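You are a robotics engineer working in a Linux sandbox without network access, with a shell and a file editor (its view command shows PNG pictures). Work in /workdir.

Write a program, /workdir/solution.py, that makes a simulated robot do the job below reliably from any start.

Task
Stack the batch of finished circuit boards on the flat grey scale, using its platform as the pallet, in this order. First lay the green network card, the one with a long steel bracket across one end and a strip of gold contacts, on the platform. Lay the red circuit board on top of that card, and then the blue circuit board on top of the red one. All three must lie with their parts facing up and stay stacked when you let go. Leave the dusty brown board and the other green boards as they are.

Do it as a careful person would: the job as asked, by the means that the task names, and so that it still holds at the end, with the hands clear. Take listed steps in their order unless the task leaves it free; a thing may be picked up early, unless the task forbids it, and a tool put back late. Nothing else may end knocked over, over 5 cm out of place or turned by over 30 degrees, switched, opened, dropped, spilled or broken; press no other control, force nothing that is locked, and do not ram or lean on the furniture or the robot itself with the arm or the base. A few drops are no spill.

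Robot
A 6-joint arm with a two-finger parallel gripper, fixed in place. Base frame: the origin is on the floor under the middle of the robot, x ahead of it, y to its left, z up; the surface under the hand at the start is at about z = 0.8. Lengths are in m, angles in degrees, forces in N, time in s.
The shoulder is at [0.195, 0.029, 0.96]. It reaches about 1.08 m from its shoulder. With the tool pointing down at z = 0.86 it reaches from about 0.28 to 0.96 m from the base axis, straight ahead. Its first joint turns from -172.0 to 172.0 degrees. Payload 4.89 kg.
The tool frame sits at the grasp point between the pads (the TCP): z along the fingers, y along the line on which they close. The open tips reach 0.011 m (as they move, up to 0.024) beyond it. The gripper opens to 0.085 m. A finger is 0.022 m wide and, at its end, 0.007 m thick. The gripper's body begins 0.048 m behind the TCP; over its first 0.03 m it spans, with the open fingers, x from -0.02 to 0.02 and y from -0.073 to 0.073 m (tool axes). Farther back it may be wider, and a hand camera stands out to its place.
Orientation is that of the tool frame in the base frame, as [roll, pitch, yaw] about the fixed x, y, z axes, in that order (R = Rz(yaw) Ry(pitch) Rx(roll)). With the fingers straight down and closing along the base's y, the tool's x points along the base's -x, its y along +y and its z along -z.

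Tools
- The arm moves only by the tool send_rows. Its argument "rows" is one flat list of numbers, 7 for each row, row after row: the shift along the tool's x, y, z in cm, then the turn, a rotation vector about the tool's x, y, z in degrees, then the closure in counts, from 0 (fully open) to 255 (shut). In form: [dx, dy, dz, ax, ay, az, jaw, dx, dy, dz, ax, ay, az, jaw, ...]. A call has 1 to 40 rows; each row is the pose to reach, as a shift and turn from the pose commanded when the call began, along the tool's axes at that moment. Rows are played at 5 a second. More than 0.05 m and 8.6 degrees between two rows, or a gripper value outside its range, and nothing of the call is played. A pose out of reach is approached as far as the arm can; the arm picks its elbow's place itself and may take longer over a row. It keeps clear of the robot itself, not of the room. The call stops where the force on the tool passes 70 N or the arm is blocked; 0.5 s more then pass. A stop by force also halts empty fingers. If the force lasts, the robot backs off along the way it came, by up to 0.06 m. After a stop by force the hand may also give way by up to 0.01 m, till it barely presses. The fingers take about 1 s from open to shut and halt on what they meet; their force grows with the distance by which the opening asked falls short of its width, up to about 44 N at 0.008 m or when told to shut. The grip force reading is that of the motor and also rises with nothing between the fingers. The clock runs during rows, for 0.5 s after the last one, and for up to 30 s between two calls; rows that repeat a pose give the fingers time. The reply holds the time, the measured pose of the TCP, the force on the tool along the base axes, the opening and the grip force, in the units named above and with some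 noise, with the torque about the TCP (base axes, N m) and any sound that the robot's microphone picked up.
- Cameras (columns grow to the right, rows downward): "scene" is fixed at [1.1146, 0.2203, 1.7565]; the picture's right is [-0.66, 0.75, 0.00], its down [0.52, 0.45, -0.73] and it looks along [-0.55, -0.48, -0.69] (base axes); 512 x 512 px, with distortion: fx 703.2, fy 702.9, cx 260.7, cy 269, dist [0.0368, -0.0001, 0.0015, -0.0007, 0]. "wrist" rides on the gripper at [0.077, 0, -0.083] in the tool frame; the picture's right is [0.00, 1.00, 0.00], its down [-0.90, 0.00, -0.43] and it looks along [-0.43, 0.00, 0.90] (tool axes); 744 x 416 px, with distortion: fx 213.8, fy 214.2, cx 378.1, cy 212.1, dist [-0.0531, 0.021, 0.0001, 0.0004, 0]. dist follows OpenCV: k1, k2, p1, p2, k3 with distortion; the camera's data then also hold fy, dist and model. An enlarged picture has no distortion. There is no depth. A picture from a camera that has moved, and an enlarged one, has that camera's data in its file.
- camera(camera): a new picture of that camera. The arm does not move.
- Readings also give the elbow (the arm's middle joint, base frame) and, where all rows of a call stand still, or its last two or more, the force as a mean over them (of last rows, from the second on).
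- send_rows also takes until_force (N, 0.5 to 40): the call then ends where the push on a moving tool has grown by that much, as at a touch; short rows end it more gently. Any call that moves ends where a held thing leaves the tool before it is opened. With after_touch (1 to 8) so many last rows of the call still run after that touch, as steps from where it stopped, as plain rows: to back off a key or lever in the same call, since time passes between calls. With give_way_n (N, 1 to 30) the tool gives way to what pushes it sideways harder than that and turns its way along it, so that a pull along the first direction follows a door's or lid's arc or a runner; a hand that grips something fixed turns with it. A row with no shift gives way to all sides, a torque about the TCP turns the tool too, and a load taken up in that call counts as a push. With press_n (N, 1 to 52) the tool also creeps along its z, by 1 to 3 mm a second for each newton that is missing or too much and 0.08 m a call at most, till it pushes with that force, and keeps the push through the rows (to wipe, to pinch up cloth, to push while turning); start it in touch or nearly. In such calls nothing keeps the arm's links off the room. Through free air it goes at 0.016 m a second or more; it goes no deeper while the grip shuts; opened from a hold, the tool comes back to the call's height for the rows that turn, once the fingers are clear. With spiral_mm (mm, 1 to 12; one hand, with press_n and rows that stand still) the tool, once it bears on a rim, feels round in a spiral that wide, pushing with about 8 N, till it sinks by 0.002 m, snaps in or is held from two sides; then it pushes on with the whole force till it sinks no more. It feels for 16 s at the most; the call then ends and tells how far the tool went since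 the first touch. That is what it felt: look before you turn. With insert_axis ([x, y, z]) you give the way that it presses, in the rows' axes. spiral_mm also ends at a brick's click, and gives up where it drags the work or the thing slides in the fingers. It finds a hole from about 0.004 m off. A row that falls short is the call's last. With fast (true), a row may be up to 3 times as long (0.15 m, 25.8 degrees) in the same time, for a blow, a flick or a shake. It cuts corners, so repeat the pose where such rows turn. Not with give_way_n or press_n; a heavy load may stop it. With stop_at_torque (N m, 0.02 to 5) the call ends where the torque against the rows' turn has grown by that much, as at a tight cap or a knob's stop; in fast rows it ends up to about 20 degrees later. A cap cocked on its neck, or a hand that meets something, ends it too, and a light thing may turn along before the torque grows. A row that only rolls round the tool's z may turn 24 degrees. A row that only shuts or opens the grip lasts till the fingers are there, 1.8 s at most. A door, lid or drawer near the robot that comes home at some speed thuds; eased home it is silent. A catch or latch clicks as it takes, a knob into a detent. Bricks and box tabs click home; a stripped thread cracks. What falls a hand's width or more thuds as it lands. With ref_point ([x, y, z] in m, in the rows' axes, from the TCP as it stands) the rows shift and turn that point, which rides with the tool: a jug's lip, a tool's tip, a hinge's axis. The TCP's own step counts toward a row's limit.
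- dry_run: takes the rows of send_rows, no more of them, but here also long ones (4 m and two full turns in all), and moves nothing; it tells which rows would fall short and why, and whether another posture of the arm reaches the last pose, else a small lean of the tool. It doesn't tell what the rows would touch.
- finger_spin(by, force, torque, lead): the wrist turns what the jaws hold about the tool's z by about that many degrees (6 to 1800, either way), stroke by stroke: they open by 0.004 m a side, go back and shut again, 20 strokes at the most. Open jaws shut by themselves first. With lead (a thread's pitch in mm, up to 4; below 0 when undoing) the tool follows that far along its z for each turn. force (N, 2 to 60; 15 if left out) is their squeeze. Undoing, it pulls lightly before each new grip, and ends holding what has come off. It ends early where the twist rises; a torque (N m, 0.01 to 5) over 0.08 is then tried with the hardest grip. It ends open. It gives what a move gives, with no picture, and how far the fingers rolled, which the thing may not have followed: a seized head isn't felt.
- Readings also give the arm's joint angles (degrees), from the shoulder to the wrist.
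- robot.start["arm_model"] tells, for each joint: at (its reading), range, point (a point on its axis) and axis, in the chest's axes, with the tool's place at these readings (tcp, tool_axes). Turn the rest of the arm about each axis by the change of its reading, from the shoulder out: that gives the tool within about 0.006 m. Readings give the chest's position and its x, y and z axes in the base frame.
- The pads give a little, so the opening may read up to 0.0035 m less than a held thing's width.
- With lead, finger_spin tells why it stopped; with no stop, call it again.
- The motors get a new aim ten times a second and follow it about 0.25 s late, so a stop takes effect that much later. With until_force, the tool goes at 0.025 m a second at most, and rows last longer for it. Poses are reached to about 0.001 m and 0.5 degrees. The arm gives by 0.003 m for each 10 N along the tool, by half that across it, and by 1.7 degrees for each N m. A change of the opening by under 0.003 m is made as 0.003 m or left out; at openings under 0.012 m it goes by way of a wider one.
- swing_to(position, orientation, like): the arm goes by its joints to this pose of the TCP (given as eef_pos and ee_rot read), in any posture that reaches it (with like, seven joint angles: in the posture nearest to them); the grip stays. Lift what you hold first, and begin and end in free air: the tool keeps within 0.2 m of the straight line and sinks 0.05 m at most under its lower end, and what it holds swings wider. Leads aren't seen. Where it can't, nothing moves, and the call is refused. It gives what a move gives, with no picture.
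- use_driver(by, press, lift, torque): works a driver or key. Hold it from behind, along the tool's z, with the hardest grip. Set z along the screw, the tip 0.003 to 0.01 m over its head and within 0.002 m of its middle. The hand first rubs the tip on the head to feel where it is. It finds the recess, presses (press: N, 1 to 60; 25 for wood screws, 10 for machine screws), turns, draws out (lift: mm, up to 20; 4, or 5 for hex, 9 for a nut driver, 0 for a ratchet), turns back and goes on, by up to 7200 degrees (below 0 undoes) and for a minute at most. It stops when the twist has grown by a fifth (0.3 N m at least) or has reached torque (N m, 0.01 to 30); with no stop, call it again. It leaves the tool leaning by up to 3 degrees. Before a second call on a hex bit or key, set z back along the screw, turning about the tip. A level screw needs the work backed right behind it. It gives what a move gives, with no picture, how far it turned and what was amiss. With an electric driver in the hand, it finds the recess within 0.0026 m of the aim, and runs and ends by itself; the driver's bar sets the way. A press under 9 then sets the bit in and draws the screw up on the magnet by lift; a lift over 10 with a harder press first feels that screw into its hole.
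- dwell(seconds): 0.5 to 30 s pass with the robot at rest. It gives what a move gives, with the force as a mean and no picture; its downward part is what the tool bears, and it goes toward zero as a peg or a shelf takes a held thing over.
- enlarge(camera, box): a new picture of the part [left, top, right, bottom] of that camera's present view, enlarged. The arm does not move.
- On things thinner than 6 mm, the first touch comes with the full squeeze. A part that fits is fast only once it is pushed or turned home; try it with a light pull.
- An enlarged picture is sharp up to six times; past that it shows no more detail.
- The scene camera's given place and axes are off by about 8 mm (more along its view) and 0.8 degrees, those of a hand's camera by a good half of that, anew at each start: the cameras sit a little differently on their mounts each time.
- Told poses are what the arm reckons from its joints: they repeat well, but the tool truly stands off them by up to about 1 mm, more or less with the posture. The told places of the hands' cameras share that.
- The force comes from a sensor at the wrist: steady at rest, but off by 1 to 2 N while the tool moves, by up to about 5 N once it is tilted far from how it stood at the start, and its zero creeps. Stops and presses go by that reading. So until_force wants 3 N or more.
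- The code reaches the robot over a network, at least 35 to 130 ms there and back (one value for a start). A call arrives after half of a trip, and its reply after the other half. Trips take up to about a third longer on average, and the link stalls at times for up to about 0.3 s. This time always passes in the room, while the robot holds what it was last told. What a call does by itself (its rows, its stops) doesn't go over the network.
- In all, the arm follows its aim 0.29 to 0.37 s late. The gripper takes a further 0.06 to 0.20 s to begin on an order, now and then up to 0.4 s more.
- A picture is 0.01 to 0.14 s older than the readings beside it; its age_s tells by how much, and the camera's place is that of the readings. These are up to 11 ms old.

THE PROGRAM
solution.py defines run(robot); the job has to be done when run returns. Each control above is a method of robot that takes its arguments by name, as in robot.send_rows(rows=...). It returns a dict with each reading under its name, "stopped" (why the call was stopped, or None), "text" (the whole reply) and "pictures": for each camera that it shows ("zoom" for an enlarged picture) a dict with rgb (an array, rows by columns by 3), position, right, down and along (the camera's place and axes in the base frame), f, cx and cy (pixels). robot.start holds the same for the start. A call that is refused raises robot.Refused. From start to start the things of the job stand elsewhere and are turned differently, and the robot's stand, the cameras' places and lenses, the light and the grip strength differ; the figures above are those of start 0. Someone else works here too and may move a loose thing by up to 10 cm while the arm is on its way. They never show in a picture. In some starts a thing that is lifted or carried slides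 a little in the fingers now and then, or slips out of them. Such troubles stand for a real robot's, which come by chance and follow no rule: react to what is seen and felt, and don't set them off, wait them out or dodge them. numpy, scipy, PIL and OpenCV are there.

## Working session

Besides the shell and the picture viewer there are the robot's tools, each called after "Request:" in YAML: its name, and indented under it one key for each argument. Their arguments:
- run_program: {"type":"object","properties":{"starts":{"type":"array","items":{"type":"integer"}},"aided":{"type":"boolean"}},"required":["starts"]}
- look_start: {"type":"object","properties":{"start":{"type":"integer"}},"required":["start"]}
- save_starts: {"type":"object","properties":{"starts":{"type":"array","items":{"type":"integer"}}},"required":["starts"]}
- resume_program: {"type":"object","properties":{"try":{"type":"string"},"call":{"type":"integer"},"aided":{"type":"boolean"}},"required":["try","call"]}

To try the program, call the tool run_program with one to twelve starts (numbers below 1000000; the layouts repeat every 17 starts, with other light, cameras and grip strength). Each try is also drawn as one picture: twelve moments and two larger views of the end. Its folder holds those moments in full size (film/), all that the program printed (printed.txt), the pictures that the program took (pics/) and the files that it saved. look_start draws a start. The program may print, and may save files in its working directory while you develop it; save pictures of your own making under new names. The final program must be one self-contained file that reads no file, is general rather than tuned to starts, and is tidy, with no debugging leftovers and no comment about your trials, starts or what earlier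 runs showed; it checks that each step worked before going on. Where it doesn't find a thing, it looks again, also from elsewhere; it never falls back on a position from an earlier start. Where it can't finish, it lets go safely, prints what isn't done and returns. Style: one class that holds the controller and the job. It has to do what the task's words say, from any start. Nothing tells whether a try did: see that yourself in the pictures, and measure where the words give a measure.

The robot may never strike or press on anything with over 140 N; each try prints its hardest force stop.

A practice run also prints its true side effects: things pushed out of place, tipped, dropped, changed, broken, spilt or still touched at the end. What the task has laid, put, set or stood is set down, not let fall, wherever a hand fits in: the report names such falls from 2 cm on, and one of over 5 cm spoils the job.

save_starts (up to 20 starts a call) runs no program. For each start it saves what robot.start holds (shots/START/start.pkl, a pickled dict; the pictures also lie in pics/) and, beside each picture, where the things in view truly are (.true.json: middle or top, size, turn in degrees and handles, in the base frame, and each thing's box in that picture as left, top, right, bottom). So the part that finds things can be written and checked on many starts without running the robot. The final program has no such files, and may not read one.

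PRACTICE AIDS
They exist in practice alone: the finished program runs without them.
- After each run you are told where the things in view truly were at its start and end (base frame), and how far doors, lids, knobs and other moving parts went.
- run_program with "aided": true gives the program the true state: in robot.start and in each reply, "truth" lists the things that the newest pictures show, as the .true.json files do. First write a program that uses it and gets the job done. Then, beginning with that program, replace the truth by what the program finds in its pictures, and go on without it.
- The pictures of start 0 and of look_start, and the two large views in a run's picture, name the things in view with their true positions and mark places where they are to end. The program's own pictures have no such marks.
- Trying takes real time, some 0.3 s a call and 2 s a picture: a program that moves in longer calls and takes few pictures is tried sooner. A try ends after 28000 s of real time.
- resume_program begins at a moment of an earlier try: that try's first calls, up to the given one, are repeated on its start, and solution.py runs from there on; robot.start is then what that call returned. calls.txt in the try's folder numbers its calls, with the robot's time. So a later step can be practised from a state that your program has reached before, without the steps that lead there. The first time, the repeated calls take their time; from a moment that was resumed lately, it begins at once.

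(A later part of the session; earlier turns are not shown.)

Request:
run_program:
  starts: [110,126,30,29,136,137,138,139,140,141,142,143]

```text
start 110: the program ran to its end; ended at 271 s after 130 calls; force stops 0; side effects: none; picture: runs/029_start110/film.png
truly, at the start (base frame, m): network card middle [0.82, -0.385, 0.811], turned -137.0 degrees; parts scale pan top [0.494, -0.239, 0.818], turned -135.0 degrees; donor board middle [0.253, -0.402, 0.805], turned -157.0 degrees; blue circuit board middle [0.608, -0.569, 0.805], turned 146.0 degrees; parts scale middle [0.481, -0.226, 0.809], turned -135.0 degrees; parts scale tare button middle [0.381, -0.204, 0.819], slid to -0.0 (shut 0.0, open 0.002); 20-pin memory chip marked 006 middle [0.71, -0.285, 0.805], turned -147.0 degrees; edge connector adapter middle [0.743, -0.246, 0.804], turned -140.0 degrees; 20-pin memory chip marked 005 middle [0.717, -0.293, 0.805], turned -157.0 degrees; 16-pin memory chip middle [0.724, -0.305, 0.805], turned -143.0 degrees; tin signal modulator middle [0.661, -0.368, 0.813], turned -143.0 degrees; jumper board middle [0.802, -0.212, 0.811], turned -118.0 degrees; red wire middle [0.647, -0.388, 0.803]; clear relay middle [0.771, -0.287, 0.812], turned -128.0 degrees; slot cover middle [0.72, -0.335, 0.805], turned -104.0 degrees; orange wire middle [0.652, -0.392, 0.805]
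truly, at the end (base frame, m): network card middle [0.492, -0.234, 0.827], turned -136.0 degrees; parts scale pan top [0.494, -0.239, 0.818], turned -135.0 degrees; donor board middle [0.498, -0.254, 0.836], turned -45.0 degrees; blue circuit board middle [0.496, -0.257, 0.846], turned 135.0 degrees; parts scale middle [0.481, -0.226, 0.809], turned -135.0 degrees; tin signal modulator middle [0.661, -0.368, 0.813], turned -143.0 degrees; red wire middle [0.647, -0.388, 0.803]; orange wire middle [0.652, -0.392, 0.805]; parts scale tare button middle [0.381, -0.204, 0.819], slid to -0.0 (shut 0.0, open 0.002); blue wire middle [0.643, -0.404, 0.804]; black wire middle [0.657, -0.404, 0.807]; black wire middle [0.65, -0.414, 0.808]; 20-pin memory chip marked 006 middle [0.71, -0.285, 0.805], turned -147.0 degrees; 20-pin memory chip marked 005 middle [0.717, -0.293, 0.805], turned -157.0 degrees; 16-pin memory chip middle [0.724, -0.305, 0.805], turned -143.0 degrees; nylon socket middle [0.707, -0.387, 0.809], turned -133.0 degrees
truly, parts that move: parts scale tare button slides from 0 (shut) to 2 (open) mm: -0 at the start, -0 to -0 on the way, -0 at the end; cell tester load key slides from 0 (shut) to 2 (open) mm: -0 at the start, -0 to -0 on the way, -0 at the end; cell contact slider slides from 0 (shut) to 7 (open) mm: 0 at the start, 0 to 0 on the way, 0 at the end; board preheater power switch slides from 0 (shut) to 12 (open) mm: 0 at the start, 0 to 0 on the way, 0 at the end; fan rotor turns from 0 (shut) to 360 (open) degrees: -0 at the start, -0 to -0 on the way, -0 at the end; fume fan power switch slides from 0 (shut) to 12 (open) mm: 0 at the start, 0 to 0 on the way, 0 at the end; sprung cell contact slides from 0 (shut) to 4 (open) mm: -0 at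 the start, -0 to -0 on the way, -0 at the end

start 126: the program ran to its end; ended at 240 s after 111 calls; force stops 0; side effects: none; picture: runs/029_start126/film.png
truly, at the start (base frame, m): network card middle [0.82, -0.385, 0.811], turned -137.0 degrees; parts scale pan top [0.494, -0.239, 0.818], turned -135.0 degrees; donor board middle [0.359, -0.431, 0.805], turned -32.0 degrees; blue circuit board middle [0.435, -0.739, 0.805], turned -135.0 degrees; parts scale middle [0.481, -0.226, 0.809], turned -135.0 degrees; parts scale tare button middle [0.381, -0.204, 0.819], slid to -0.0 (shut 0.0, open 0.002); 20-pin memory chip marked 006 middle [0.71, -0.285, 0.805], turned -147.0 degrees; edge connector adapter middle [0.743, -0.246, 0.804], turned -140.0 degrees; 20-pin memory chip marked 005 middle [0.717, -0.293, 0.805], turned -157.0 degrees; 16-pin memory chip middle [0.724, -0.305, 0.805], turned -143.0 degrees; jumper board middle [0.802, -0.212, 0.811], turned -118.0 degrees; clear relay middle [0.771, -0.287, 0.812], turned -128.0 degrees; tin signal modulator middle [0.661, -0.368, 0.813], turned -143.0 degrees; slot cover middle [0.72, -0.335, 0.805], turned -104.0 degrees; red wire middle [0.647, -0.388, 0.803]; nylon plug middle [0.752, -0.334, 0.808], turned -111.0 degrees
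truly, at the end (base frame, m): network card middle [0.493, -0.233, 0.827], turned -135.0 degrees; parts scale pan top [0.494, -0.239, 0.818], turned -135.0 degrees; donor board middle [0.498, -0.253, 0.836], turned -44.0 degrees; blue circuit board middle [0.498, -0.253, 0.846], turned 136.0 degrees; parts scale middle [0.481, -0.226, 0.809], turned -135.0 degrees; tin signal modulator middle [0.661, -0.368, 0.813], turned -143.0 degrees; red wire middle [0.647, -0.388, 0.803]; orange wire middle [0.652, -0.392, 0.805]; parts scale tare button middle [0.381, -0.204, 0.819], slid to -0.0 (shut 0.0, open 0.002); blue wire middle [0.643, -0.404, 0.804]; black wire middle [0.657, -0.404, 0.807]; black wire middle [0.65, -0.414, 0.808]; 20-pin memory chip marked 006 middle [0.71, -0.285, 0.805], turned -147.0 degrees; 20-pin memory chip marked 005 middle [0.717, -0.293, 0.805], turned -157.0 degrees; 16-pin memory chip middle [0.724, -0.305, 0.805], turned -143.0 degrees; nylon socket middle [0.707, -0.387, 0.809], turned -133.0 degrees
truly, parts that move: parts scale tare button slides from 0 (shut) to 2 (open) mm: -0 at the start, -0 to -0 on the way, -0 at the end; cell tester load key slides from 0 (shut) to 2 (open) mm: -0 at the start, -0 to -0 on the way, -0 at the end; cell contact slider slides from 0 (shut) to 7 (open) mm: 0 at the start, 0 to 0 on the way, 0 at the end; board preheater power switch slides from 0 (shut) to 12 (open) mm: 0 at the start, 0 to 0 on the way, 0 at the end; fan rotor turns from 0 (shut) to 360 (open) degrees: -0 at the start, -0 to -0 on the way, -0 at the end; sprung cell contact slides from 0 (shut) to 4 (open) mm: -0 at the start, -0 to -0 on the way, -0 at the end; fume fan power switch slides from 0 (shut) to 12 (open) mm: 0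 at the start, 0 to 0 on the way, 0 at the end

start 30: the program ran to its end; ended at 231 s after 96 calls; force stops 0; side effects: none; picture: runs/029_start30/film.png
truly, at the start (base frame, m): network card middle [0.785, -0.42, 0.811], turned -137.0 degrees; parts scale pan top [0.458, -0.274, 0.818], turned -135.0 degrees; donor board middle [0.183, -0.493, 0.805], turned 113.0 degrees; blue circuit board middle [0.4, -0.774, 0.805], turned -135.0 degrees; parts scale middle [0.446, -0.262, 0.809], turned -135.0 degrees; parts scale tare button middle [0.346, -0.24, 0.819], slid to -0.0 (shut 0.0, open 0.002); 20-pin memory chip marked 006 middle [0.675, -0.32, 0.805], turned -147.0 degrees; 20-pin memory chip marked 005 middle [0.682, -0.329, 0.805], turned -157.0 degrees; edge connector adapter middle [0.708, -0.281, 0.804], turned -140.0 degrees; tin signal modulator middle [0.626, -0.403, 0.813], turned -143.0 degrees; 16-pin memory chip middle [0.689, -0.341, 0.805], turned -143.0 degrees; red wire middle [0.611, -0.423, 0.803]; orange wire middle [0.617, -0.428, 0.805]; blue wire middle [0.608, -0.439, 0.804]; slot cover middle [0.685, -0.371, 0.805], turned -104.0 degrees; clear relay middle [0.735, -0.322, 0.812], turned -128.0 degrees
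truly, at the end (base frame, m): network card middle [0.458, -0.269, 0.827], turned -135.0 degrees; parts scale pan top [0.458, -0.274, 0.818], turned -135.0 degrees; donor board middle [0.463, -0.29, 0.836], turned -44.0 degrees; blue circuit board middle [0.462, -0.29, 0.846], turned 135.0 degrees; parts scale middle [0.446, -0.262, 0.809], turned -135.0 degrees; tin signal modulator middle [0.626, -0.403, 0.813], turned -143.0 degrees; red wire middle [0.611, -0.423, 0.803]; orange wire middle [0.617, -0.428, 0.805]; parts scale tare button middle [0.346, -0.24, 0.819], slid to -0.0 (shut 0.0, open 0.002); blue wire middle [0.608, -0.439, 0.804]; black wire middle [0.622, -0.44, 0.807]; black wire middle [0.614, -0.45, 0.808]; 20-pin memory chip marked 006 middle [0.675, -0.32, 0.805], turned -147.0 degrees; 20-pin memory chip marked 005 middle [0.682, -0.329, 0.805], turned -157.0 degrees; 16-pin memory chip middle [0.689, -0.341, 0.805], turned -143.0 degrees; nylon socket middle [0.671, -0.422, 0.809], turned -133.0 degrees
truly, parts that move: parts scale tare button slides from 0 (shut) to 2 (open) mm: -0 at the start, -0 to -0 on the way, -0 at the end; cell contact slider slides from 0 (shut) to 7 (open) mm: 0 at the start, 0 to 0 on the way, 0 at the end; cell tester load key slides from 0 (shut) to 2 (open) mm: -0 at the start, -0 to -0 on the way, -0 at the end; board preheater power switch slides from 0 (shut) to 12 (open) mm: 0 at the start, 0 to 0 on the way, 0 at the end; sprung cell contact slides from 0 (shut) to 4 (open) mm: -0 at the start, -0 to -0 on the way, -0 at the end; fume fan power switch slides from 0 (shut) to 12 (open) mm: 0 at the start, 0 to 0 on the way, 0 at the end

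start 29: the program ran to its end; ended at 230 s after 98 calls; force stops 0; side effects: none; picture: runs/029_start29/film.png
truly, at the start (base frame, m): network card middle [0.749, -0.385, 0.811], turned -137.0 degrees; parts scale pan top [0.423, -0.239, 0.818], turned -135.0 degrees; donor board middle [0.262, -0.484, 0.805], turned -156.0 degrees; blue circuit board middle [0.364, -0.739, 0.805], turned -135.0 degrees; cell contact slider middle [0.383, -0.537, 0.839], slid to 0.0 (shut 0.0, open 0.007); parts scale tare button middle [0.31, -0.204, 0.819], slid to -0.0 (shut 0.0, open 0.002); cell tester load key middle [0.36, -0.585, 0.828], slid to -0.0 (shut 0.0, open 0.002); aa battery middle [0.307, -0.627, 0.807], turned -45.0 degrees; cell tester middle [0.385, -0.576, 0.821], turned -135.0 degrees; aa battery middle [0.287, -0.647, 0.807], turned -45.0 degrees; aa battery middle [0.267, -0.667, 0.807], turned -45.0 degrees; parts scale middle [0.41, -0.226, 0.809], turned -135.0 degrees
truly, at the end (base frame, m): network card middle [0.421, -0.234, 0.827], turned -135.0 degrees; parts scale pan top [0.423, -0.239, 0.818], turned -135.0 degrees; donor board middle [0.427, -0.254, 0.836], turned -44.0 degrees; blue circuit board middle [0.426, -0.255, 0.846], turned 136.0 degrees; parts scale middle [0.41, -0.226, 0.809], turned -135.0 degrees; tin signal modulator middle [0.591, -0.368, 0.813], turned -143.0 degrees; red wire middle [0.576, -0.388, 0.803]; orange wire middle [0.582, -0.392, 0.805]; parts scale tare button middle [0.31, -0.204, 0.819], slid to -0.0 (shut 0.0, open 0.002); blue wire middle [0.573, -0.404, 0.804]; black wire middle [0.586, -0.404, 0.807]; black wire middle [0.579, -0.414, 0.808]; 20-pin memory chip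 marked 006 middle [0.64, -0.285, 0.805], turned -147.0 degrees; 20-pin memory chip marked 005 middle [0.646, -0.293, 0.805], turned -157.0 degrees; 16-pin memory chip middle [0.654, -0.305, 0.805], turned -143.0 degrees; nylon socket middle [0.636, -0.387, 0.809], turned -133.0 degrees
truly, parts that move: cell contact slider slides from 0 (shut) to 7 (open) mm: 0 at the start, 0 to 0 on the way, 0 at the end; parts scale tare button slides from 0 (shut) to 2 (open) mm: -0 at the start, -0 to -0 on the way, -0 at the end; cell tester load key slides from 0 (shut) to 2 (open) mm: -0 at the start, -0 to -0 on the way, -0 at the end; board preheater power switch slides from 0 (shut) to 12 (open) mm: 0 at the start, 0 to 0 on the way, 0 at the end; sprung cell contact slides from 0 (shut) to 4 (open) mm: -0 at the start, -0 to -0 on the way, -0 at the end; fume fan power switch slides from 0 (shut) to 12 (open) mm: 0 at the start, 0 to 0 on the way, 0 at the end

start 136: the program ran to its end; ended at 299 s after 147 calls; force stops 0; side effects: none; picture: runs/029_start136/film.png
truly, at the start (base frame, m): network card middle [0.82, -0.385, 0.811], turned -137.0 degrees; parts scale pan top [0.494, -0.239, 0.818], turned -135.0 degrees; donor board middle [0.178, -0.592, 0.805], turned 75.0 degrees; blue circuit board middle [0.447, -0.721, 0.805], turned 131.0 degrees; parts scale tare button middle [0.381, -0.204, 0.819], slid to -0.0 (shut 0.0, open 0.002); parts scale middle [0.481, -0.226, 0.809], turned -135.0 degrees; tin signal modulator middle [0.661, -0.368, 0.813], turned -143.0 degrees; 20-pin memory chip marked 006 middle [0.71, -0.285, 0.805], turned -147.0 degrees; red wire middle [0.647, -0.388, 0.803]; orange wire middle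 [0.652, -0.392, 0.805]; blue wire middle [0.643, -0.404, 0.804]; 20-pin memory chip marked 005 middle [0.717, -0.293, 0.805], turned -157.0 degrees; black wire middle [0.657, -0.404, 0.807]; black wire middle [0.65, -0.414, 0.808]; 16-pin memory chip middle [0.724, -0.305, 0.805], turned -143.0 degrees; cell contact slider middle [0.453, -0.537, 0.839], slid to 0.0 (shut 0.0, open 0.007)
truly, at the end (base frame, m): network card middle [0.493, -0.234, 0.827], turned -135.0 degrees; parts scale pan top [0.494, -0.239, 0.818], turned -135.0 degrees; donor board middle [0.498, -0.254, 0.836], turned -45.0 degrees; blue circuit board middle [0.497, -0.256, 0.846], turned -43.0 degrees; parts scale middle [0.481, -0.226, 0.809], turned -135.0 degrees; tin signal modulator middle [0.661, -0.368, 0.813], turned -143.0 degrees; red wire middle [0.647, -0.388, 0.803]; orange wire middle [0.652, -0.392, 0.805]; parts scale tare button middle [0.381, -0.204, 0.819], slid to -0.0 (shut 0.0, open 0.002); blue wire middle [0.643, -0.404, 0.804]; black wire middle [0.657, -0.404, 0.807]; black wire middle [0.65, -0.414, 0.808]; 20-pin memory chip marked 006 middle [0.71, -0.285, 0.805], turned -147.0 degrees; 20-pin memory chip marked 005 middle [0.717, -0.293, 0.805], turned -157.0 degrees; 16-pin memory chip middle [0.724, -0.305, 0.805], turned -143.0 degrees; nylon socket middle [0.707, -0.387, 0.809], turned -133.0 degrees
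truly, parts that move: parts scale tare button slides from 0 (shut) to 2 (open) mm: -0 at the start, -0 to -0 on the way, -0 at the end; cell contact slider slides from 0 (shut) to 7 (open) mm: 0 at the start, 0 to 0 on the way, 0 at the end; cell tester load key slides from 0 (shut) to 2 (open) mm: -0 at the start, -0 to -0 on the way, -0 at the end; board preheater power switch slides from 0 (shut) to 12 (open) mm: 0 at the start, 0 to 0 on the way, 0 at the end; fume fan power switch slides from 0 (shut) to 12 (open) mm: 0 at the start, 0 to 0 on the way, 0 at the end; sprung cell contact slides from 0 (shut) to 4 (open) mm: -0 at the start, -0 to -0 on the way, -0 at the end; fan rotor turns from 0 (shut) to 360 (open) degrees: -0 at the start, -0 to -0 on the way, -0 at the end

start 137: the program ran to its end; ended at 231 s after 103 calls; force stops 0; side effects: none; picture: runs/029_start137/film.png
truly, at the start (base frame, m): network card middle [0.785, -0.42, 0.811], turned -137.0 degrees; parts scale pan top [0.458, -0.274, 0.818], turned -135.0 degrees; donor board middle [0.173, -0.436, 0.805], turned 49.0 degrees; blue circuit board middle [0.407, -0.75, 0.805], turned 141.0 degrees; cell contact slider middle [0.418, -0.572, 0.839], slid to 0.0 (shut 0.0, open 0.007); cell tester load key middle [0.395, -0.62, 0.828], slid to -0.0 (shut 0.0, open 0.002); cell tester middle [0.421, -0.612, 0.821], turned -135.0 degrees; aa battery middle [0.342, -0.662, 0.807], turned -45.0 degrees; aa battery middle [0.322, -0.682, 0.807], turned -45.0 degrees; aa battery middle [0.303, -0.702, 0.807], turned -45.0 degrees; parts scale tare button middle [0.346, -0.24, 0.819], slid to -0.0 (shut 0.0, open 0.002); parts scale middle [0.446, -0.262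, 0.809], turned -135.0 degrees; used cell box middle [0.508, -0.689, 0.821], turned -135.0 degrees; board with two cracked joints middle [0.244, -0.788, 0.805], turned -131.0 degrees; blue wire middle [0.608, -0.439, 0.804]; black wire middle [0.614, -0.45, 0.808]
truly, at the end (base frame, m): network card middle [0.458, -0.269, 0.827], turned -136.0 degrees; parts scale pan top [0.458, -0.274, 0.818], turned -135.0 degrees; donor board middle [0.463, -0.29, 0.836], turned -45.0 degrees; blue circuit board middle [0.46, -0.294, 0.846], turned 135.0 degrees; parts scale middle [0.446, -0.262, 0.809], turned -135.0 degrees; tin signal modulator middle [0.626, -0.403, 0.813], turned -143.0 degrees; red wire middle [0.611, -0.423, 0.803]; orange wire middle [0.617, -0.428, 0.805]; parts scale tare button middle [0.346, -0.24, 0.819], slid to -0.0 (shut 0.0, open 0.002); blue wire middle [0.608, -0.439, 0.804]; black wire middle [0.622, -0.44, 0.807]; black wire middle [0.614, -0.45, 0.808]; 20-pin memory chip marked 006 middle [0.675, -0.32, 0.805], turned -147.0 degrees; 20-pin memory chip marked 005 middle [0.682, -0.329, 0.805], turned -157.0 degrees; 16-pin memory chip middle [0.689, -0.341, 0.805], turned -143.0 degrees; nylon socket middle [0.671, -0.422, 0.809], turned -133.0 degrees
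truly, parts that move: cell contact slider slides from 0 (shut) to 7 (open) mm: 0 at the start, 0 to 0 on the way, 0 at the end; cell tester load key slides from 0 (shut) to 2 (open) mm: -0 at the start, -0 to -0 on the way, -0 at the end; parts scale tare button slides from 0 (shut) to 2 (open) mm: -0 at the start, -0 to -0 on the way, -0 at the end; board preheater power switch slides from 0 (shut) to 12 (open) mm: 0 at the start, 0 to 0 on the way, 0 at the end; sprung cell contact slides from 0 (shut) to 4 (open) mm: -0 at the start, -0 to -0 on the way, -0 at the end; fume fan power switch slides from 0 (shut) to 12 (open) mm: 0 at the start, 0 to 0 on the way, 0 at the end

start 138: the program ran to its end; ended at 331 s after 163 calls; force stops 0; side effects: none; picture: runs/029_start138/film.png
truly, at the start (base frame, m): network card middle [0.82, -0.385, 0.811], turned -137.0 degrees; parts scale pan top [0.494, -0.239, 0.818], turned -135.0 degrees; donor board middle [0.126, -0.508, 0.805], turned 63.0 degrees; blue circuit board middle [0.428, -0.745, 0.805], turned 158.0 degrees; parts scale tare button middle [0.381, -0.204, 0.819], slid to -0.0 (shut 0.0, open 0.002); parts scale middle [0.481, -0.226, 0.809], turned -135.0 degrees; cell contact slider middle [0.453, -0.537, 0.839], slid to 0.0 (shut 0.0, open 0.007); red wire middle [0.647, -0.388, 0.803]; tin signal modulator middle [0.661, -0.368, 0.813], turned -143.0 degrees; blue wire middle [0.643, -0.404, 0.804]; cell tester load key middle [0.431, -0.585, 0.828], slid to -0.0 (shut 0.0, open 0.002); orange wire middle [0.652, -0.392, 0.805]; cell tester middle [0.456, -0.576, 0.821], turned -135.0 degrees; black wire middle [0.65, -0.414, 0.808]; black wire middle [0.657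, -0.404, 0.807]; 20-pin memory chip marked 006 middle [0.71, -0.285, 0.805], turned -147.0 degrees
truly, at the end (base frame, m): network card middle [0.493, -0.233, 0.827], turned -135.0 degrees; parts scale pan top [0.494, -0.239, 0.818], turned -135.0 degrees; donor board middle [0.498, -0.254, 0.836], turned 135.0 degrees; blue circuit board middle [0.498, -0.254, 0.846], turned 136.0 degrees; parts scale middle [0.481, -0.226, 0.809], turned -135.0 degrees; tin signal modulator middle [0.661, -0.368, 0.813], turned -143.0 degrees; red wire middle [0.647, -0.388, 0.803]; orange wire middle [0.652, -0.392, 0.805]; parts scale tare button middle [0.381, -0.204, 0.819], slid to -0.0 (shut 0.0, open 0.002); blue wire middle [0.643, -0.404, 0.804]; black wire middle [0.657, -0.404, 0.807]; black wire middle [0.65, -0.414, 0.808]; 20-pin memory chip marked 006 middle [0.71, -0.285, 0.805], turned -147.0 degrees; 20-pin memory chip marked 005 middle [0.717, -0.293, 0.805], turned -157.0 degrees; 16-pin memory chip middle [0.724, -0.305, 0.805], turned -143.0 degrees; nylon socket middle [0.707, -0.387, 0.809], turned -133.0 degrees
truly, parts that move: parts scale tare button slides from 0 (shut) to 2 (open) mm: -0 at the start, -0 to -0 on the way, -0 at the end; cell contact slider slides from 0 (shut) to 7 (open) mm: 0 at the start, 0 to 0 on the way, 0 at the end; cell tester load key slides from 0 (shut) to 2 (open) mm: -0 at the start, -0 to -0 on the way, -0 at the end; board preheater power switch slides from 0 (shut) to 12 (open) mm: 0 at the start, 0 to 0 on the way, 0 at the end; sprung cell contact slides from 0 (shut) to 4 (open) mm: -0 at the start, -0 to -0 on the way, -0 at the end; fume fan power switch slides from 0 (shut) to 12 (open) mm: 0 at the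 start, 0 to 0 on the way, 0 at the end

start 139: the program ran to its end; ended at 248 s after 111 calls; force stops 0; side effects: none; picture: runs/029_start139/film.png
truly, at the start (base frame, m): network card middle [0.82, -0.385, 0.811], turned -137.0 degrees; parts scale pan top [0.494, -0.239, 0.818], turned -135.0 degrees; donor board middle [0.268, -0.373, 0.805], turned 137.0 degrees; blue circuit board middle [0.424, -0.717, 0.805], turned 156.0 degrees; aa battery middle [0.358, -0.647, 0.807], turned -45.0 degrees; aa battery middle [0.377, -0.627, 0.807], turned -45.0 degrees; aa battery middle [0.338, -0.667, 0.807], turned -45.0 degrees; cell tester load key middle [0.431, -0.585, 0.828], slid to -0.0 (shut 0.0, open 0.002); cell contact slider middle [0.453, -0.537, 0.839], slid to 0.0 (shut 0.0, open 0.007); cell tester middle [0.456, -0.576, 0.821], turned -135.0 degrees; board with two cracked joints middle [0.279, -0.753, 0.805], turned -131.0 degrees; solder reel middle [0.184, -0.799, 0.812], turned -127.0 degrees; parts scale tare button middle [0.381, -0.204, 0.819], slid to -0.0 (shut 0.0, open 0.002); brown circuit board middle [0.354, -0.827, 0.805], turned -135.0 degrees; used cell box middle [0.543, -0.653, 0.821], turned -135.0 degrees; brass tip cleaner middle [0.136, -0.85, 0.81], turned -135.0 degrees
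truly, at the end (base frame, m): network card middle [0.492, -0.234, 0.827], turned -135.0 degrees; parts scale pan top [0.494, -0.239, 0.818], turned -135.0 degrees; donor board middle [0.498, -0.255, 0.836], turned -45.0 degrees; blue circuit board middle [0.496, -0.257, 0.846], turned 135.0 degrees; parts scale middle [0.481, -0.226, 0.809], turned -135.0 degrees; tin signal modulator middle [0.661, -0.368, 0.813], turned -143.0 degrees; red wire middle [0.646, -0.388, 0.803]; orange wire middle [0.652, -0.392, 0.805]; parts scale tare button middle [0.381, -0.204, 0.819], slid to -0.0 (shut 0.0, open 0.002); blue wire middle [0.643, -0.404, 0.804]; black wire middle [0.657, -0.405, 0.807]; black wire middle [0.65, -0.414, 0.808]; 20-pin memory chip marked 006 middle [0.71, -0.285, 0.805], turned -147.0 degrees; 20-pin memory chip marked 005 middle [0.717, -0.293, 0.805], turned -157.0 degrees; 16-pin memory chip middle [0.724, -0.306, 0.805], turned -143.0 degrees; nylon socket middle [0.707, -0.387, 0.809], turned -133.0 degrees
truly, parts that move: cell tester load key slides from 0 (shut) to 2 (open) mm: -0 at the start, -0 to -0 on the way, -0 at the end; cell contact slider slides from 0 (shut) to 7 (open) mm: 0 at the start, 0 to 0 on the way, 0 at the end; parts scale tare button slides from 0 (shut) to 2 (open) mm: -0 at the start, -0 to -0 on the way, -0 at the end; board preheater power switch slides from 0 (shut) to 12 (open) mm: 0 at the start, 0 to 0 on the way, 0 at the end; fan rotor turns from 0 (shut) to 360 (open) degrees: -0 at the start, -0 to -0 on the way, -0 at the end; sprung cell contact slides from 0 (shut) to 4 (open) mm: -0 at the start, -0 to -0 on the way, -0 at the end; fume fan power switch slides from 0 (shut) to 12 (open) mm: 0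 at the start, 0 to 0 on the way, 0 at the end

start 140: the program ran to its end; ended at 304 s after 151 calls; force stops 0; side effects: none; picture: runs/029_start140/film.png
truly, at the start (base frame, m): network card middle [0.749, -0.385, 0.811], turned -137.0 degrees; parts scale pan top [0.423, -0.239, 0.818], turned -135.0 degrees; donor board middle [0.12, -0.514, 0.805], turned 77.0 degrees; blue circuit board middle [0.359, -0.725, 0.805], turned -25.0 degrees; cell contact slider middle [0.383, -0.537, 0.839], slid to 0.0 (shut 0.0, open 0.007); parts scale middle [0.41, -0.226, 0.809], turned -135.0 degrees; parts scale tare button middle [0.31, -0.204, 0.819], slid to -0.0 (shut 0.0, open 0.002); cell tester load key middle [0.36, -0.585, 0.828], slid to -0.0 (shut 0.0, open 0.002); cell tester middle [0.385, -0.576, 0.821], turned -135.0 degrees; blue wire middle [0.573, -0.404, 0.804]; red wire middle [0.576, -0.388, 0.803]; tin signal modulator middle [0.591, -0.368, 0.813], turned -143.0 degrees; black wire middle [0.579, -0.414, 0.808]; orange wire middle [0.582, -0.392, 0.805]; black wire middle [0.586, -0.404, 0.807]; aa battery middle [0.307, -0.627, 0.807], turned -45.0 degrees
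truly, at the end (base frame, m): network card middle [0.422, -0.234, 0.827], turned -135.0 degrees; parts scale pan top [0.423, -0.239, 0.818], turned -135.0 degrees; donor board middle [0.428, -0.254, 0.836], turned -44.0 degrees; blue circuit board middle [0.427, -0.254, 0.846], turned 136.0 degrees; parts scale middle [0.41, -0.226, 0.809], turned -135.0 degrees; tin signal modulator middle [0.591, -0.368, 0.813], turned -143.0 degrees; red wire middle [0.576, -0.388, 0.803]; orange wire middle [0.582, -0.392, 0.805]; parts scale tare button middle [0.31, -0.204, 0.819], slid to -0.0 (shut 0.0, open 0.002); blue wire middle [0.573, -0.404, 0.804]; black wire middle [0.586, -0.404, 0.807]; black wire middle [0.579, -0.414, 0.808]; 20-pin memory chip marked 006 middle [0.64, -0.285, 0.805], turned -147.0 degrees; 20-pin memory chip marked 005 middle [0.646, -0.293, 0.805], turned -157.0 degrees; 16-pin memory chip middle [0.654, -0.305, 0.805], turned -143.0 degrees; nylon socket middle [0.636, -0.387, 0.809], turned -133.0 degrees
truly, parts that move: cell contact slider slides from 0 (shut) to 7 (open) mm: 0 at the start, 0 to 0 on the way, 0 at the end; parts scale tare button slides from 0 (shut) to 2 (open) mm: -0 at the start, -0 to -0 on the way, -0 at the end; cell tester load key slides from 0 (shut) to 2 (open) mm: -0 at the start, -0 to -0 on the way, -0 at the end; board preheater power switch slides from 0 (shut) to 12 (open) mm: 0 at the start, 0 to 0 on the way, 0 at the end; sprung cell contact slides from 0 (shut) to 4 (open) mm: -0 at the start, -0 to -0 on the way, -0 at the end; fume fan power switch slides from 0 (shut) to 12 (open) mm: 0 at the start, 0 to 0 on the way, 0 at the end

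start 141: the program ran to its end; ended at 258 s after 123 calls; force stops 0; side effects: none; picture: runs/029_start141/film.png
truly, at the start (base frame, m): network card middle [0.82, -0.385, 0.811], turned -137.0 degrees; parts scale pan top [0.494, -0.239, 0.818], turned -135.0 degrees; donor board middle [0.285, -0.366, 0.805], turned -81.0 degrees; blue circuit board middle [0.435, -0.739, 0.805], turned -135.0 degrees; cell contact slider middle [0.453, -0.537, 0.839], slid to 0.0 (shut 0.0, open 0.007); cell tester load key middle [0.431, -0.585, 0.828], slid to -0.0 (shut 0.0, open 0.002); aa battery middle [0.377, -0.627, 0.807], turned -45.0 degrees; aa battery middle [0.358, -0.647, 0.807], turned -45.0 degrees; cell tester middle [0.456, -0.576, 0.821], turned -135.0 degrees; aa battery middle [0.338, -0.667, 0.807], turned -45.0 degrees; board with two cracked joints middle [0.279, -0.753, 0.805], turned -131.0 degrees; parts scale tare button middle [0.381, -0.204, 0.819], slid to -0.0 (shut 0.0, open 0.002); used cell box middle [0.543, -0.653, 0.821], turned -135.0 degrees; solder reel middle [0.184, -0.799, 0.812], turned -127.0 degrees; parts scale middle [0.481, -0.226, 0.809], turned -135.0 degrees; brown circuit board middle [0.354, -0.827, 0.805], turned -135.0 degrees
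truly, at the end (base frame, m): network card middle [0.492, -0.233, 0.827], turned -136.0 degrees; parts scale pan top [0.494, -0.239, 0.818], turned -135.0 degrees; donor board middle [0.498, -0.254, 0.836], turned -45.0 degrees; blue circuit board middle [0.499, -0.254, 0.846], turned 135.0 degrees; parts scale middle [0.481, -0.226, 0.809], turned -135.0 degrees; tin signal modulator middle [0.661, -0.368, 0.813], turned -143.0 degrees; red wire middle [0.647, -0.388, 0.803]; parts scale tare button middle [0.381, -0.204, 0.819], slid to -0.0 (shut 0.0, open 0.002); orange wire middle [0.652, -0.392, 0.805]; blue wire middle [0.643, -0.404, 0.804]; black wire middle [0.657, -0.404, 0.807]; black wire middle [0.65, -0.414, 0.808]; 20-pin memory chip marked 006 middle [0.71, -0.285, 0.805], turned -147.0 degrees; 20-pin memory chip marked 005 middle [0.717, -0.293, 0.805], turned -157.0 degrees; 16-pin memory chip middle [0.724, -0.305, 0.805], turned -143.0 degrees; nylon socket middle [0.707, -0.387, 0.809], turned -133.0 degrees
truly, parts that move: cell contact slider slides from 0 (shut) to 7 (open) mm: 0 at the start, 0 to 0 on the way, 0 at the end; cell tester load key slides from 0 (shut) to 2 (open) mm: -0 at the start, -0 to -0 on the way, -0 at the end; parts scale tare button slides from 0 (shut) to 2 (open) mm: -0 at the start, -0 to -0 on the way, -0 at the end; board preheater power switch slides from 0 (shut) to 12 (open) mm: 0 at the start, 0 to 0 on the way, 0 at the end; fan rotor turns from 0 (shut) to 360 (open) degrees: -0 at the start, -0 to -0 on the way, -0 at the end; sprung cell contact slides from 0 (shut) to 4 (open) mm: -0 at the start, -0 to -0 on the way, -0 at the end; fume fan power switch slides from 0 (shut) to 12 (open) mm: 0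 at the start, 0 to 0 on the way, 0 at the end

start 142: the program ran to its end; ended at 272 s after 127 calls; force stops 0; side effects: none; picture: runs/029_start142/film.png
truly, at the start (base frame, m): network card middle [0.785, -0.42, 0.811], turned -137.0 degrees; parts scale pan top [0.458, -0.274, 0.818], turned -135.0 degrees; donor board middle [0.286, -0.541, 0.805], turned -71.0 degrees; blue circuit board middle [0.39, -0.778, 0.805], turned -34.0 degrees; parts scale middle [0.446, -0.262, 0.809], turned -135.0 degrees; tin signal modulator middle [0.626, -0.403, 0.813], turned -143.0 degrees; red wire middle [0.611, -0.423, 0.803]; parts scale tare button middle [0.346, -0.24, 0.819], slid to -0.0 (shut 0.0, open 0.002); orange wire middle [0.617, -0.428, 0.805]; blue wire middle [0.608, -0.439, 0.804]; black wire middle [0.614, -0.45, 0.808]; black wire middle [0.622, -0.44, 0.807]; 20-pin memory chip marked 006 middle [0.675, -0.32, 0.805], turned -147.0 degrees; 20-pin memory chip marked 005 middle [0.682, -0.329, 0.805], turned -157.0 degrees; nylon socket middle [0.671, -0.422, 0.809], turned -133.0 degrees; 16-pin memory chip middle [0.689, -0.341, 0.805], turned -143.0 degrees
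truly, at the end (base frame, m): network card middle [0.458, -0.268, 0.827], turned -136.0 degrees; parts scale pan top [0.458, -0.274, 0.818], turned -135.0 degrees; donor board middle [0.464, -0.289, 0.836], turned -44.0 degrees; blue circuit board middle [0.461, -0.293, 0.846], turned 136.0 degrees; parts scale middle [0.446, -0.262, 0.809], turned -135.0 degrees; tin signal modulator middle [0.626, -0.403, 0.813], turned -143.0 degrees; red wire middle [0.611, -0.423, 0.803]; orange wire middle [0.617, -0.428, 0.805]; parts scale tare button middle [0.346, -0.24, 0.819], slid to -0.0 (shut 0.0, open 0.002); blue wire middle [0.608, -0.439, 0.804]; black wire middle [0.622, -0.44, 0.807]; black wire middle [0.614, -0.45, 0.808]; 20-pin memory chip marked 006 middle [0.675, -0.32, 0.805], turned -147.0 degrees; 20-pin memory chip marked 005 middle [0.682, -0.329, 0.805], turned -157.0 degrees; 16-pin memory chip middle [0.689, -0.341, 0.805], turned -143.0 degrees; nylon socket middle [0.671, -0.422, 0.809], turned -133.0 degrees
truly, parts that move: parts scale tare button slides from 0 (shut) to 2 (open) mm: -0 at the start, -0 to -0 on the way, -0 at the end; cell contact slider slides from 0 (shut) to 7 (open) mm: 0 at the start, 0 to 0 on the way, 0 at the end; cell tester load key slides from 0 (shut) to 2 (open) mm: -0 at the start, -0 to -0 on the way, -0 at the end; board preheater power switch slides from 0 (shut) to 12 (open) mm: 0 at the start, 0 to 0 on the way, 0 at the end; sprung cell contact slides from 0 (shut) to 4 (open) mm: -0 at the start, -0 to -0 on the way, -0 at the end; fume fan power switch slides from 0 (shut) to 12 (open) mm: 0 at the start, 0 to 0 on the way, 0 at the end

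start 143: the program ran to its end; ended at 251 s after 114 calls; force stops 0; side effects: none; picture: runs/029_start143/film.png
truly, at the start (base frame, m): network card middle [0.82, -0.385, 0.811], turned -137.0 degrees; parts scale pan top [0.494, -0.239, 0.818], turned -135.0 degrees; donor board middle [0.359, -0.431, 0.805], turned -32.0 degrees; blue circuit board middle [0.435, -0.739, 0.805], turned -135.0 degrees; cell contact slider middle [0.453, -0.537, 0.839], slid to 0.0 (shut 0.0, open 0.007); cell tester load key middle [0.431, -0.585, 0.828], slid to -0.0 (shut 0.0, open 0.002); cell tester middle [0.456, -0.576, 0.821], turned -135.0 degrees; aa battery middle [0.377, -0.627, 0.807], turned -45.0 degrees; aa battery middle [0.358, -0.647, 0.807], turned -45.0 degrees; aa battery middle [0.338, -0.667, 0.807], turned -45.0 degrees; used cell box middle [0.543, -0.653, 0.821], turned -135.0 degrees; black wire middle [0.65, -0.414, 0.808]; blue wire middle [0.643, -0.404, 0.804]; board preheater power switch middle [0.614, -0.724, 0.851], slid to 0.0 (shut 0.0, open 0.012); black wire middle [0.657, -0.404, 0.807]; red wire middle [0.647, -0.388, 0.803]
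truly, at the end (base frame, m): network card middle [0.494, -0.233, 0.827], turned -135.0 degrees; parts scale pan top [0.494, -0.239, 0.818], turned -135.0 degrees; donor board middle [0.498, -0.254, 0.836], turned -45.0 degrees; blue circuit board middle [0.498, -0.254, 0.846], turned 135.0 degrees; parts scale middle [0.481, -0.226, 0.809], turned -135.0 degrees; tin signal modulator middle [0.661, -0.368, 0.813], turned -143.0 degrees; red wire middle [0.647, -0.388, 0.803]; orange wire middle [0.652, -0.392, 0.805]; parts scale tare button middle [0.381, -0.204, 0.819], slid to -0.0 (shut 0.0, open 0.002); blue wire middle [0.643, -0.404, 0.804]; black wire middle [0.657, -0.404, 0.807]; black wire middle [0.65, -0.414, 0.808]; 20-pin memory chip marked 006 middle [0.71, -0.285, 0.805], turned -147.0 degrees; 20-pin memory chip marked 005 middle [0.717, -0.293, 0.805], turned -157.0 degrees; 16-pin memory chip middle [0.724, -0.305, 0.805], turned -143.0 degrees; nylon socket middle [0.707, -0.387, 0.809], turned -133.0 degrees
truly, parts that move: cell contact slider slides from 0 (shut) to 7 (open) mm: 0 at the start, 0 to 0 on the way, 0 at the end; cell tester load key slides from 0 (shut) to 2 (open) mm: -0 at the start, -0 to -0 on the way, -0 at the end; board preheater power switch slides from 0 (shut) to 12 (open) mm: 0 at the start, 0 to 0 on the way, 0 at the end; parts scale tare button slides from 0 (shut) to 2 (open) mm: -0 at the start, -0 to -0 on the way, -0 at the end; fan rotor turns from 0 (shut) to 360 (open) degrees: -0 at the start, -0 to -0 on the way, -0 at the end; sprung cell contact slides from 0 (shut) to 4 (open) mm: -0 at the start, -0 to -0 on the way, -0 at the end; fume fan power switch slides from 0 (shut) to 12 (open) mm: 0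 at the start, 0 to 0 on the way, 0 at the end
```

```bash
cd /workdir; dev/sum 029 | grep -v "cal \|cpu\|lies on" | cut -c1-125
```

```text
== 029_start110
 68.2 c17 pick_up network card
 90.5 c30 hand change [-0.3 0.1 -3.8] [5.5 0. 0.1]
133.3 c45 pick_up red board
150.2 c57 rows 20 z855.3 F -0.2 gap 0.0 e commanded pose is now the measured one 
151.4 c58 >> The red board slipped out of the fingers.
156.2 c62 match red v62 1 -0.01 1.00 (318.7 -404.2 802.8 y-105.1 t1.3) 
161.8 c64 pick_up red board
180.4 c76 rows 16 z884.4 F -0.59 gap 0.0 e commanded pose is now the measured one 
181.5 c77 >> The red board slipped out of the fingers.
186.1 c81 pick_up red board
234.5 c106 pick_up blue board
== 029_start126
 67.4 c17 pick_up network card
126.3 c44 pick_up red board
176.9 c69 pick_up blue board
200.9 c82 rows 21 z876.0 F -0.3 gap 0.0 e commanded pose is now the measured one 
202.1 c83 >> The blue board slipped out of the fingers.
206.3 c87 match blue v87 1 0.18 1.00 (443.3 -374.9 792.3 y146.7 t6.7) 
206.3 c87 pick_up blue board
== 029_start136
 66.5 c17 pick_up network card
128.1 c44 pick_up red board
149.4 c58 hand change [-0.3 1.7 -3.6] [-0. -4.4 -0. ]
182.2 c70 pick_up blue board
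205.8 c83 rows 21 z865.1 F -0.1 gap 0.0 e commanded pose is now the measured one 
206.9 c84 >> The blue board slipped out of the fingers.
211.5 c88 match blue v88 1 -0.05 1.00 (415.8 -399.4 800.7 y130.3 t2.2) 
216.1 c90 pick_up blue board
232.9 c102 rows 10 z893.6 F -0.12 gap 0.0 e commanded pose is now the measured one 
234.0 c103 >> The blue board slipped out of the fingers.
238.2 c107 pick_up blue board
252.1 c117 rows 5 z866.6 F -0.25 gap 0.0 e commanded pose is now the measured one 
252.1 c117 >> The blue board slipped out of the fingers.
261.2 c122 pick_up blue board
276.4 c133 match blue v133 1 0.59 0.39 (441.6 -373.4 838.8 y135.6 t1.5) 
== 029_start137
 66.7 c17 pick_up network card
126.1 c44 pick_up red board
131.5 c48 match red v48 1 0.01 0.84 (162.6 -429.9 801.8 y41.8 t0.1) 
135.4 c51 match red v51 1 -0.06 1.00 (169.2 -426.4 804.5 y44.2 t1.2) 
140.5 c53 pick_up red board
192.3 c78 pick_up blue board
== 029_start138
 66.4 c17 pick_up network card
 88.4 c30 hand change [-0.2 -0.1 -3. ] [4.4 0.2 0.1]
126.5 c44 pick_up red board
144.1 c56 rows 21 z855.4 F -0.1 gap 0.0 e commanded pose is now the measured one 
145.2 c57 >> The red board slipped out of the fingers.
149.9 c61 match red v61 1 0.12 1.00 (221.4 -487.0 803.2 y28.4 t4.6) 
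155.5 c63 pick_up red board
173.8 c75 rows 17 z862.5 F -0.4 gap 0.0 e commanded pose is now the measured one 
174.9 c76 >> The red board slipped out of the fingers.
179.5 c80 match red v80 1 -0.01 1.00 (418.8 -389.9 808.9 y-44.2 t0.4) 
184.8 c82 pick_up red board
204.4 c96 rows 9 z878.2 F -0.5 gap 0.0 e commanded pose is now the measured one 
204.4 c96 >> The red board slipped out of the fingers.
212.4 c100 match red v100 1 -0.00 1.00 (500.0 -257.2 813.0 y-48.0 t4.5) 
216.9 c102 pick_up red board
230.7 c111 match red v111 1 0.57 0.60 (462.8 -319.6 819.2 y-47.5 t0.4) 
233.2 c113 match red v113 1 0.55 0.60 (461.9 -319.0 870.2 y-47.5 t1.5) 
240.8 c116 hand change [ 0.1 -1.5 1.6] [ 8.5 1.4 -2.7]
243.9 c118 hand change [-0.6 -0.7 -2.3] [-3.2 -1. 0.5]
274.5 c128 pick_up blue board
280.3 c132 match blue v132 1 0.10 0.65 (430.6 -740.9 802.9 y156.5 t0.0) 
284.1 c135 match blue v135 1 0.09 1.00 (430.0 -742.2 807.6 y150.2 t4.4) 
288.8 c137 pick_up blue board
== 029_start139
 66.3 c17 pick_up network card
132.4 c45 pick_up red board
146.2 c55 rows 4 z856.1 F 0.07 gap 0.0 e commanded pose is now the measured one 
146.2 c55 >> The red board slipped out of the fingers.
150.8 c59 pick_up red board
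206.8 c85 pick_up blue board
== 029_start140
 67.2 c17 pick_up network card
128.0 c44 pick_up red board
134.3 c48 match red v48 1 -0.02 0.79 (121.1 -512.5 802.3 y78.0 t0.1) 
138.8 c51 match red v51 1 -0.02 1.00 (118.7 -504.7 804.0 y87.0 t3.9) 
143.6 c53 pick_up red board
161.8 c65 rows 21 z861.4 F -0.3 gap 0.0 e commanded pose is now the measured one 
162.9 c66 >> The red board slipped out of the fingers.
167.5 c70 match red v70 1 -0.05 1.00 (218.2 -515.5 796.5 y20.0 t4.0) 
172.8 c72 pick_up red board
228.4 c98 pick_up blue board
242.3 c108 rows 6 z874.2 F -0.47 gap 0.0 e commanded pose is now the measured one 
242.3 c108 >> The blue board slipped out of the fingers.
246.8 c112 pick_up blue board
260.9 c122 rows 6 z872.2 F -0.57 gap 0.0 e commanded pose is now the measured one 
260.9 c122 >> The blue board slipped out of the fingers.
265.3 c126 pick_up blue board
292.3 c142 hand change [ 0.4 -1.3 -1.3] [ 0.2 2.8 -3.1]
== 029_start141
 66.2 c17 pick_up network card
 78.7 c26 rows 5 z872.6 F -0.01 gap 0.0 e commanded pose is now the measured one 
 78.7 c26 >> The network card slipped out of the fingers.
 89.2 c32 pick_up network card
149.1 c59 pick_up red board
200.6 c84 pick_up blue board
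214.3 c94 rows 6 z871.9 F -0.03 gap 0.0 e commanded pose is now the measured one 
214.3 c94 >> The blue board slipped out of the fingers.
218.6 c98 pick_up blue board
== 029_start142
 67.8 c17 pick_up network card
 81.2 c26 rows 5 z871.6 F 0.13 gap 0.0 e commanded pose is now the measured one 
 81.2 c26 >> The network card slipped out of the fingers.
 92.5 c32 pick_up network card
114.6 c45 hand change [ 0. 0.3 -2.4] [ 3.4 -0. -0.1]
154.6 c59 pick_up red board
210.6 c85 pick_up blue board
234.6 c98 rows 19 z892.5 F 0.11 gap 0.0 e commanded pose is now the measured one 
235.7 c99 >> The blue board slipped out of the fingers.
240.1 c103 pick_up blue board
== 029_start143
 67.3 c17 pick_up network card
 84.2 c28 rows 21 z872.3 F 0.1 gap 0.0 e commanded pose is now the measured one 
 85.4 c29 >> The network card slipped out of the fingers.
 96.2 c35 match netw v35 1 -0.08 1.00 (732.2 -272.3 808.4 y-44.6 t2.7) 
100.3 c37 pick_up network card
159.3 c64 pick_up red board
209.8 c89 pick_up blue board
234.9 c103 hand change [-0.7 -0.5 -1.6] [-0.3 2.5 -3.1]
== 029_start29
 71.7 c19 pick_up network card
135.7 c47 pick_up red board
189.6 c73 pick_up blue board
== 029_start30
 66.3 c17 pick_up network card
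132.6 c45 pick_up red board
155.2 c59 hand change [ 2.5 0.3 -5.9] [-0.2 -8.4 0.1]
158.3 c61 hand change [ 0.1 0.3 -1.6] [ 0.1 -3.6 -0.2]
190.0 c71 pick_up blue board
214.8 c85 hand change [-0.7 -1.8 -2.3] [-0.2 5. -3.4]
```

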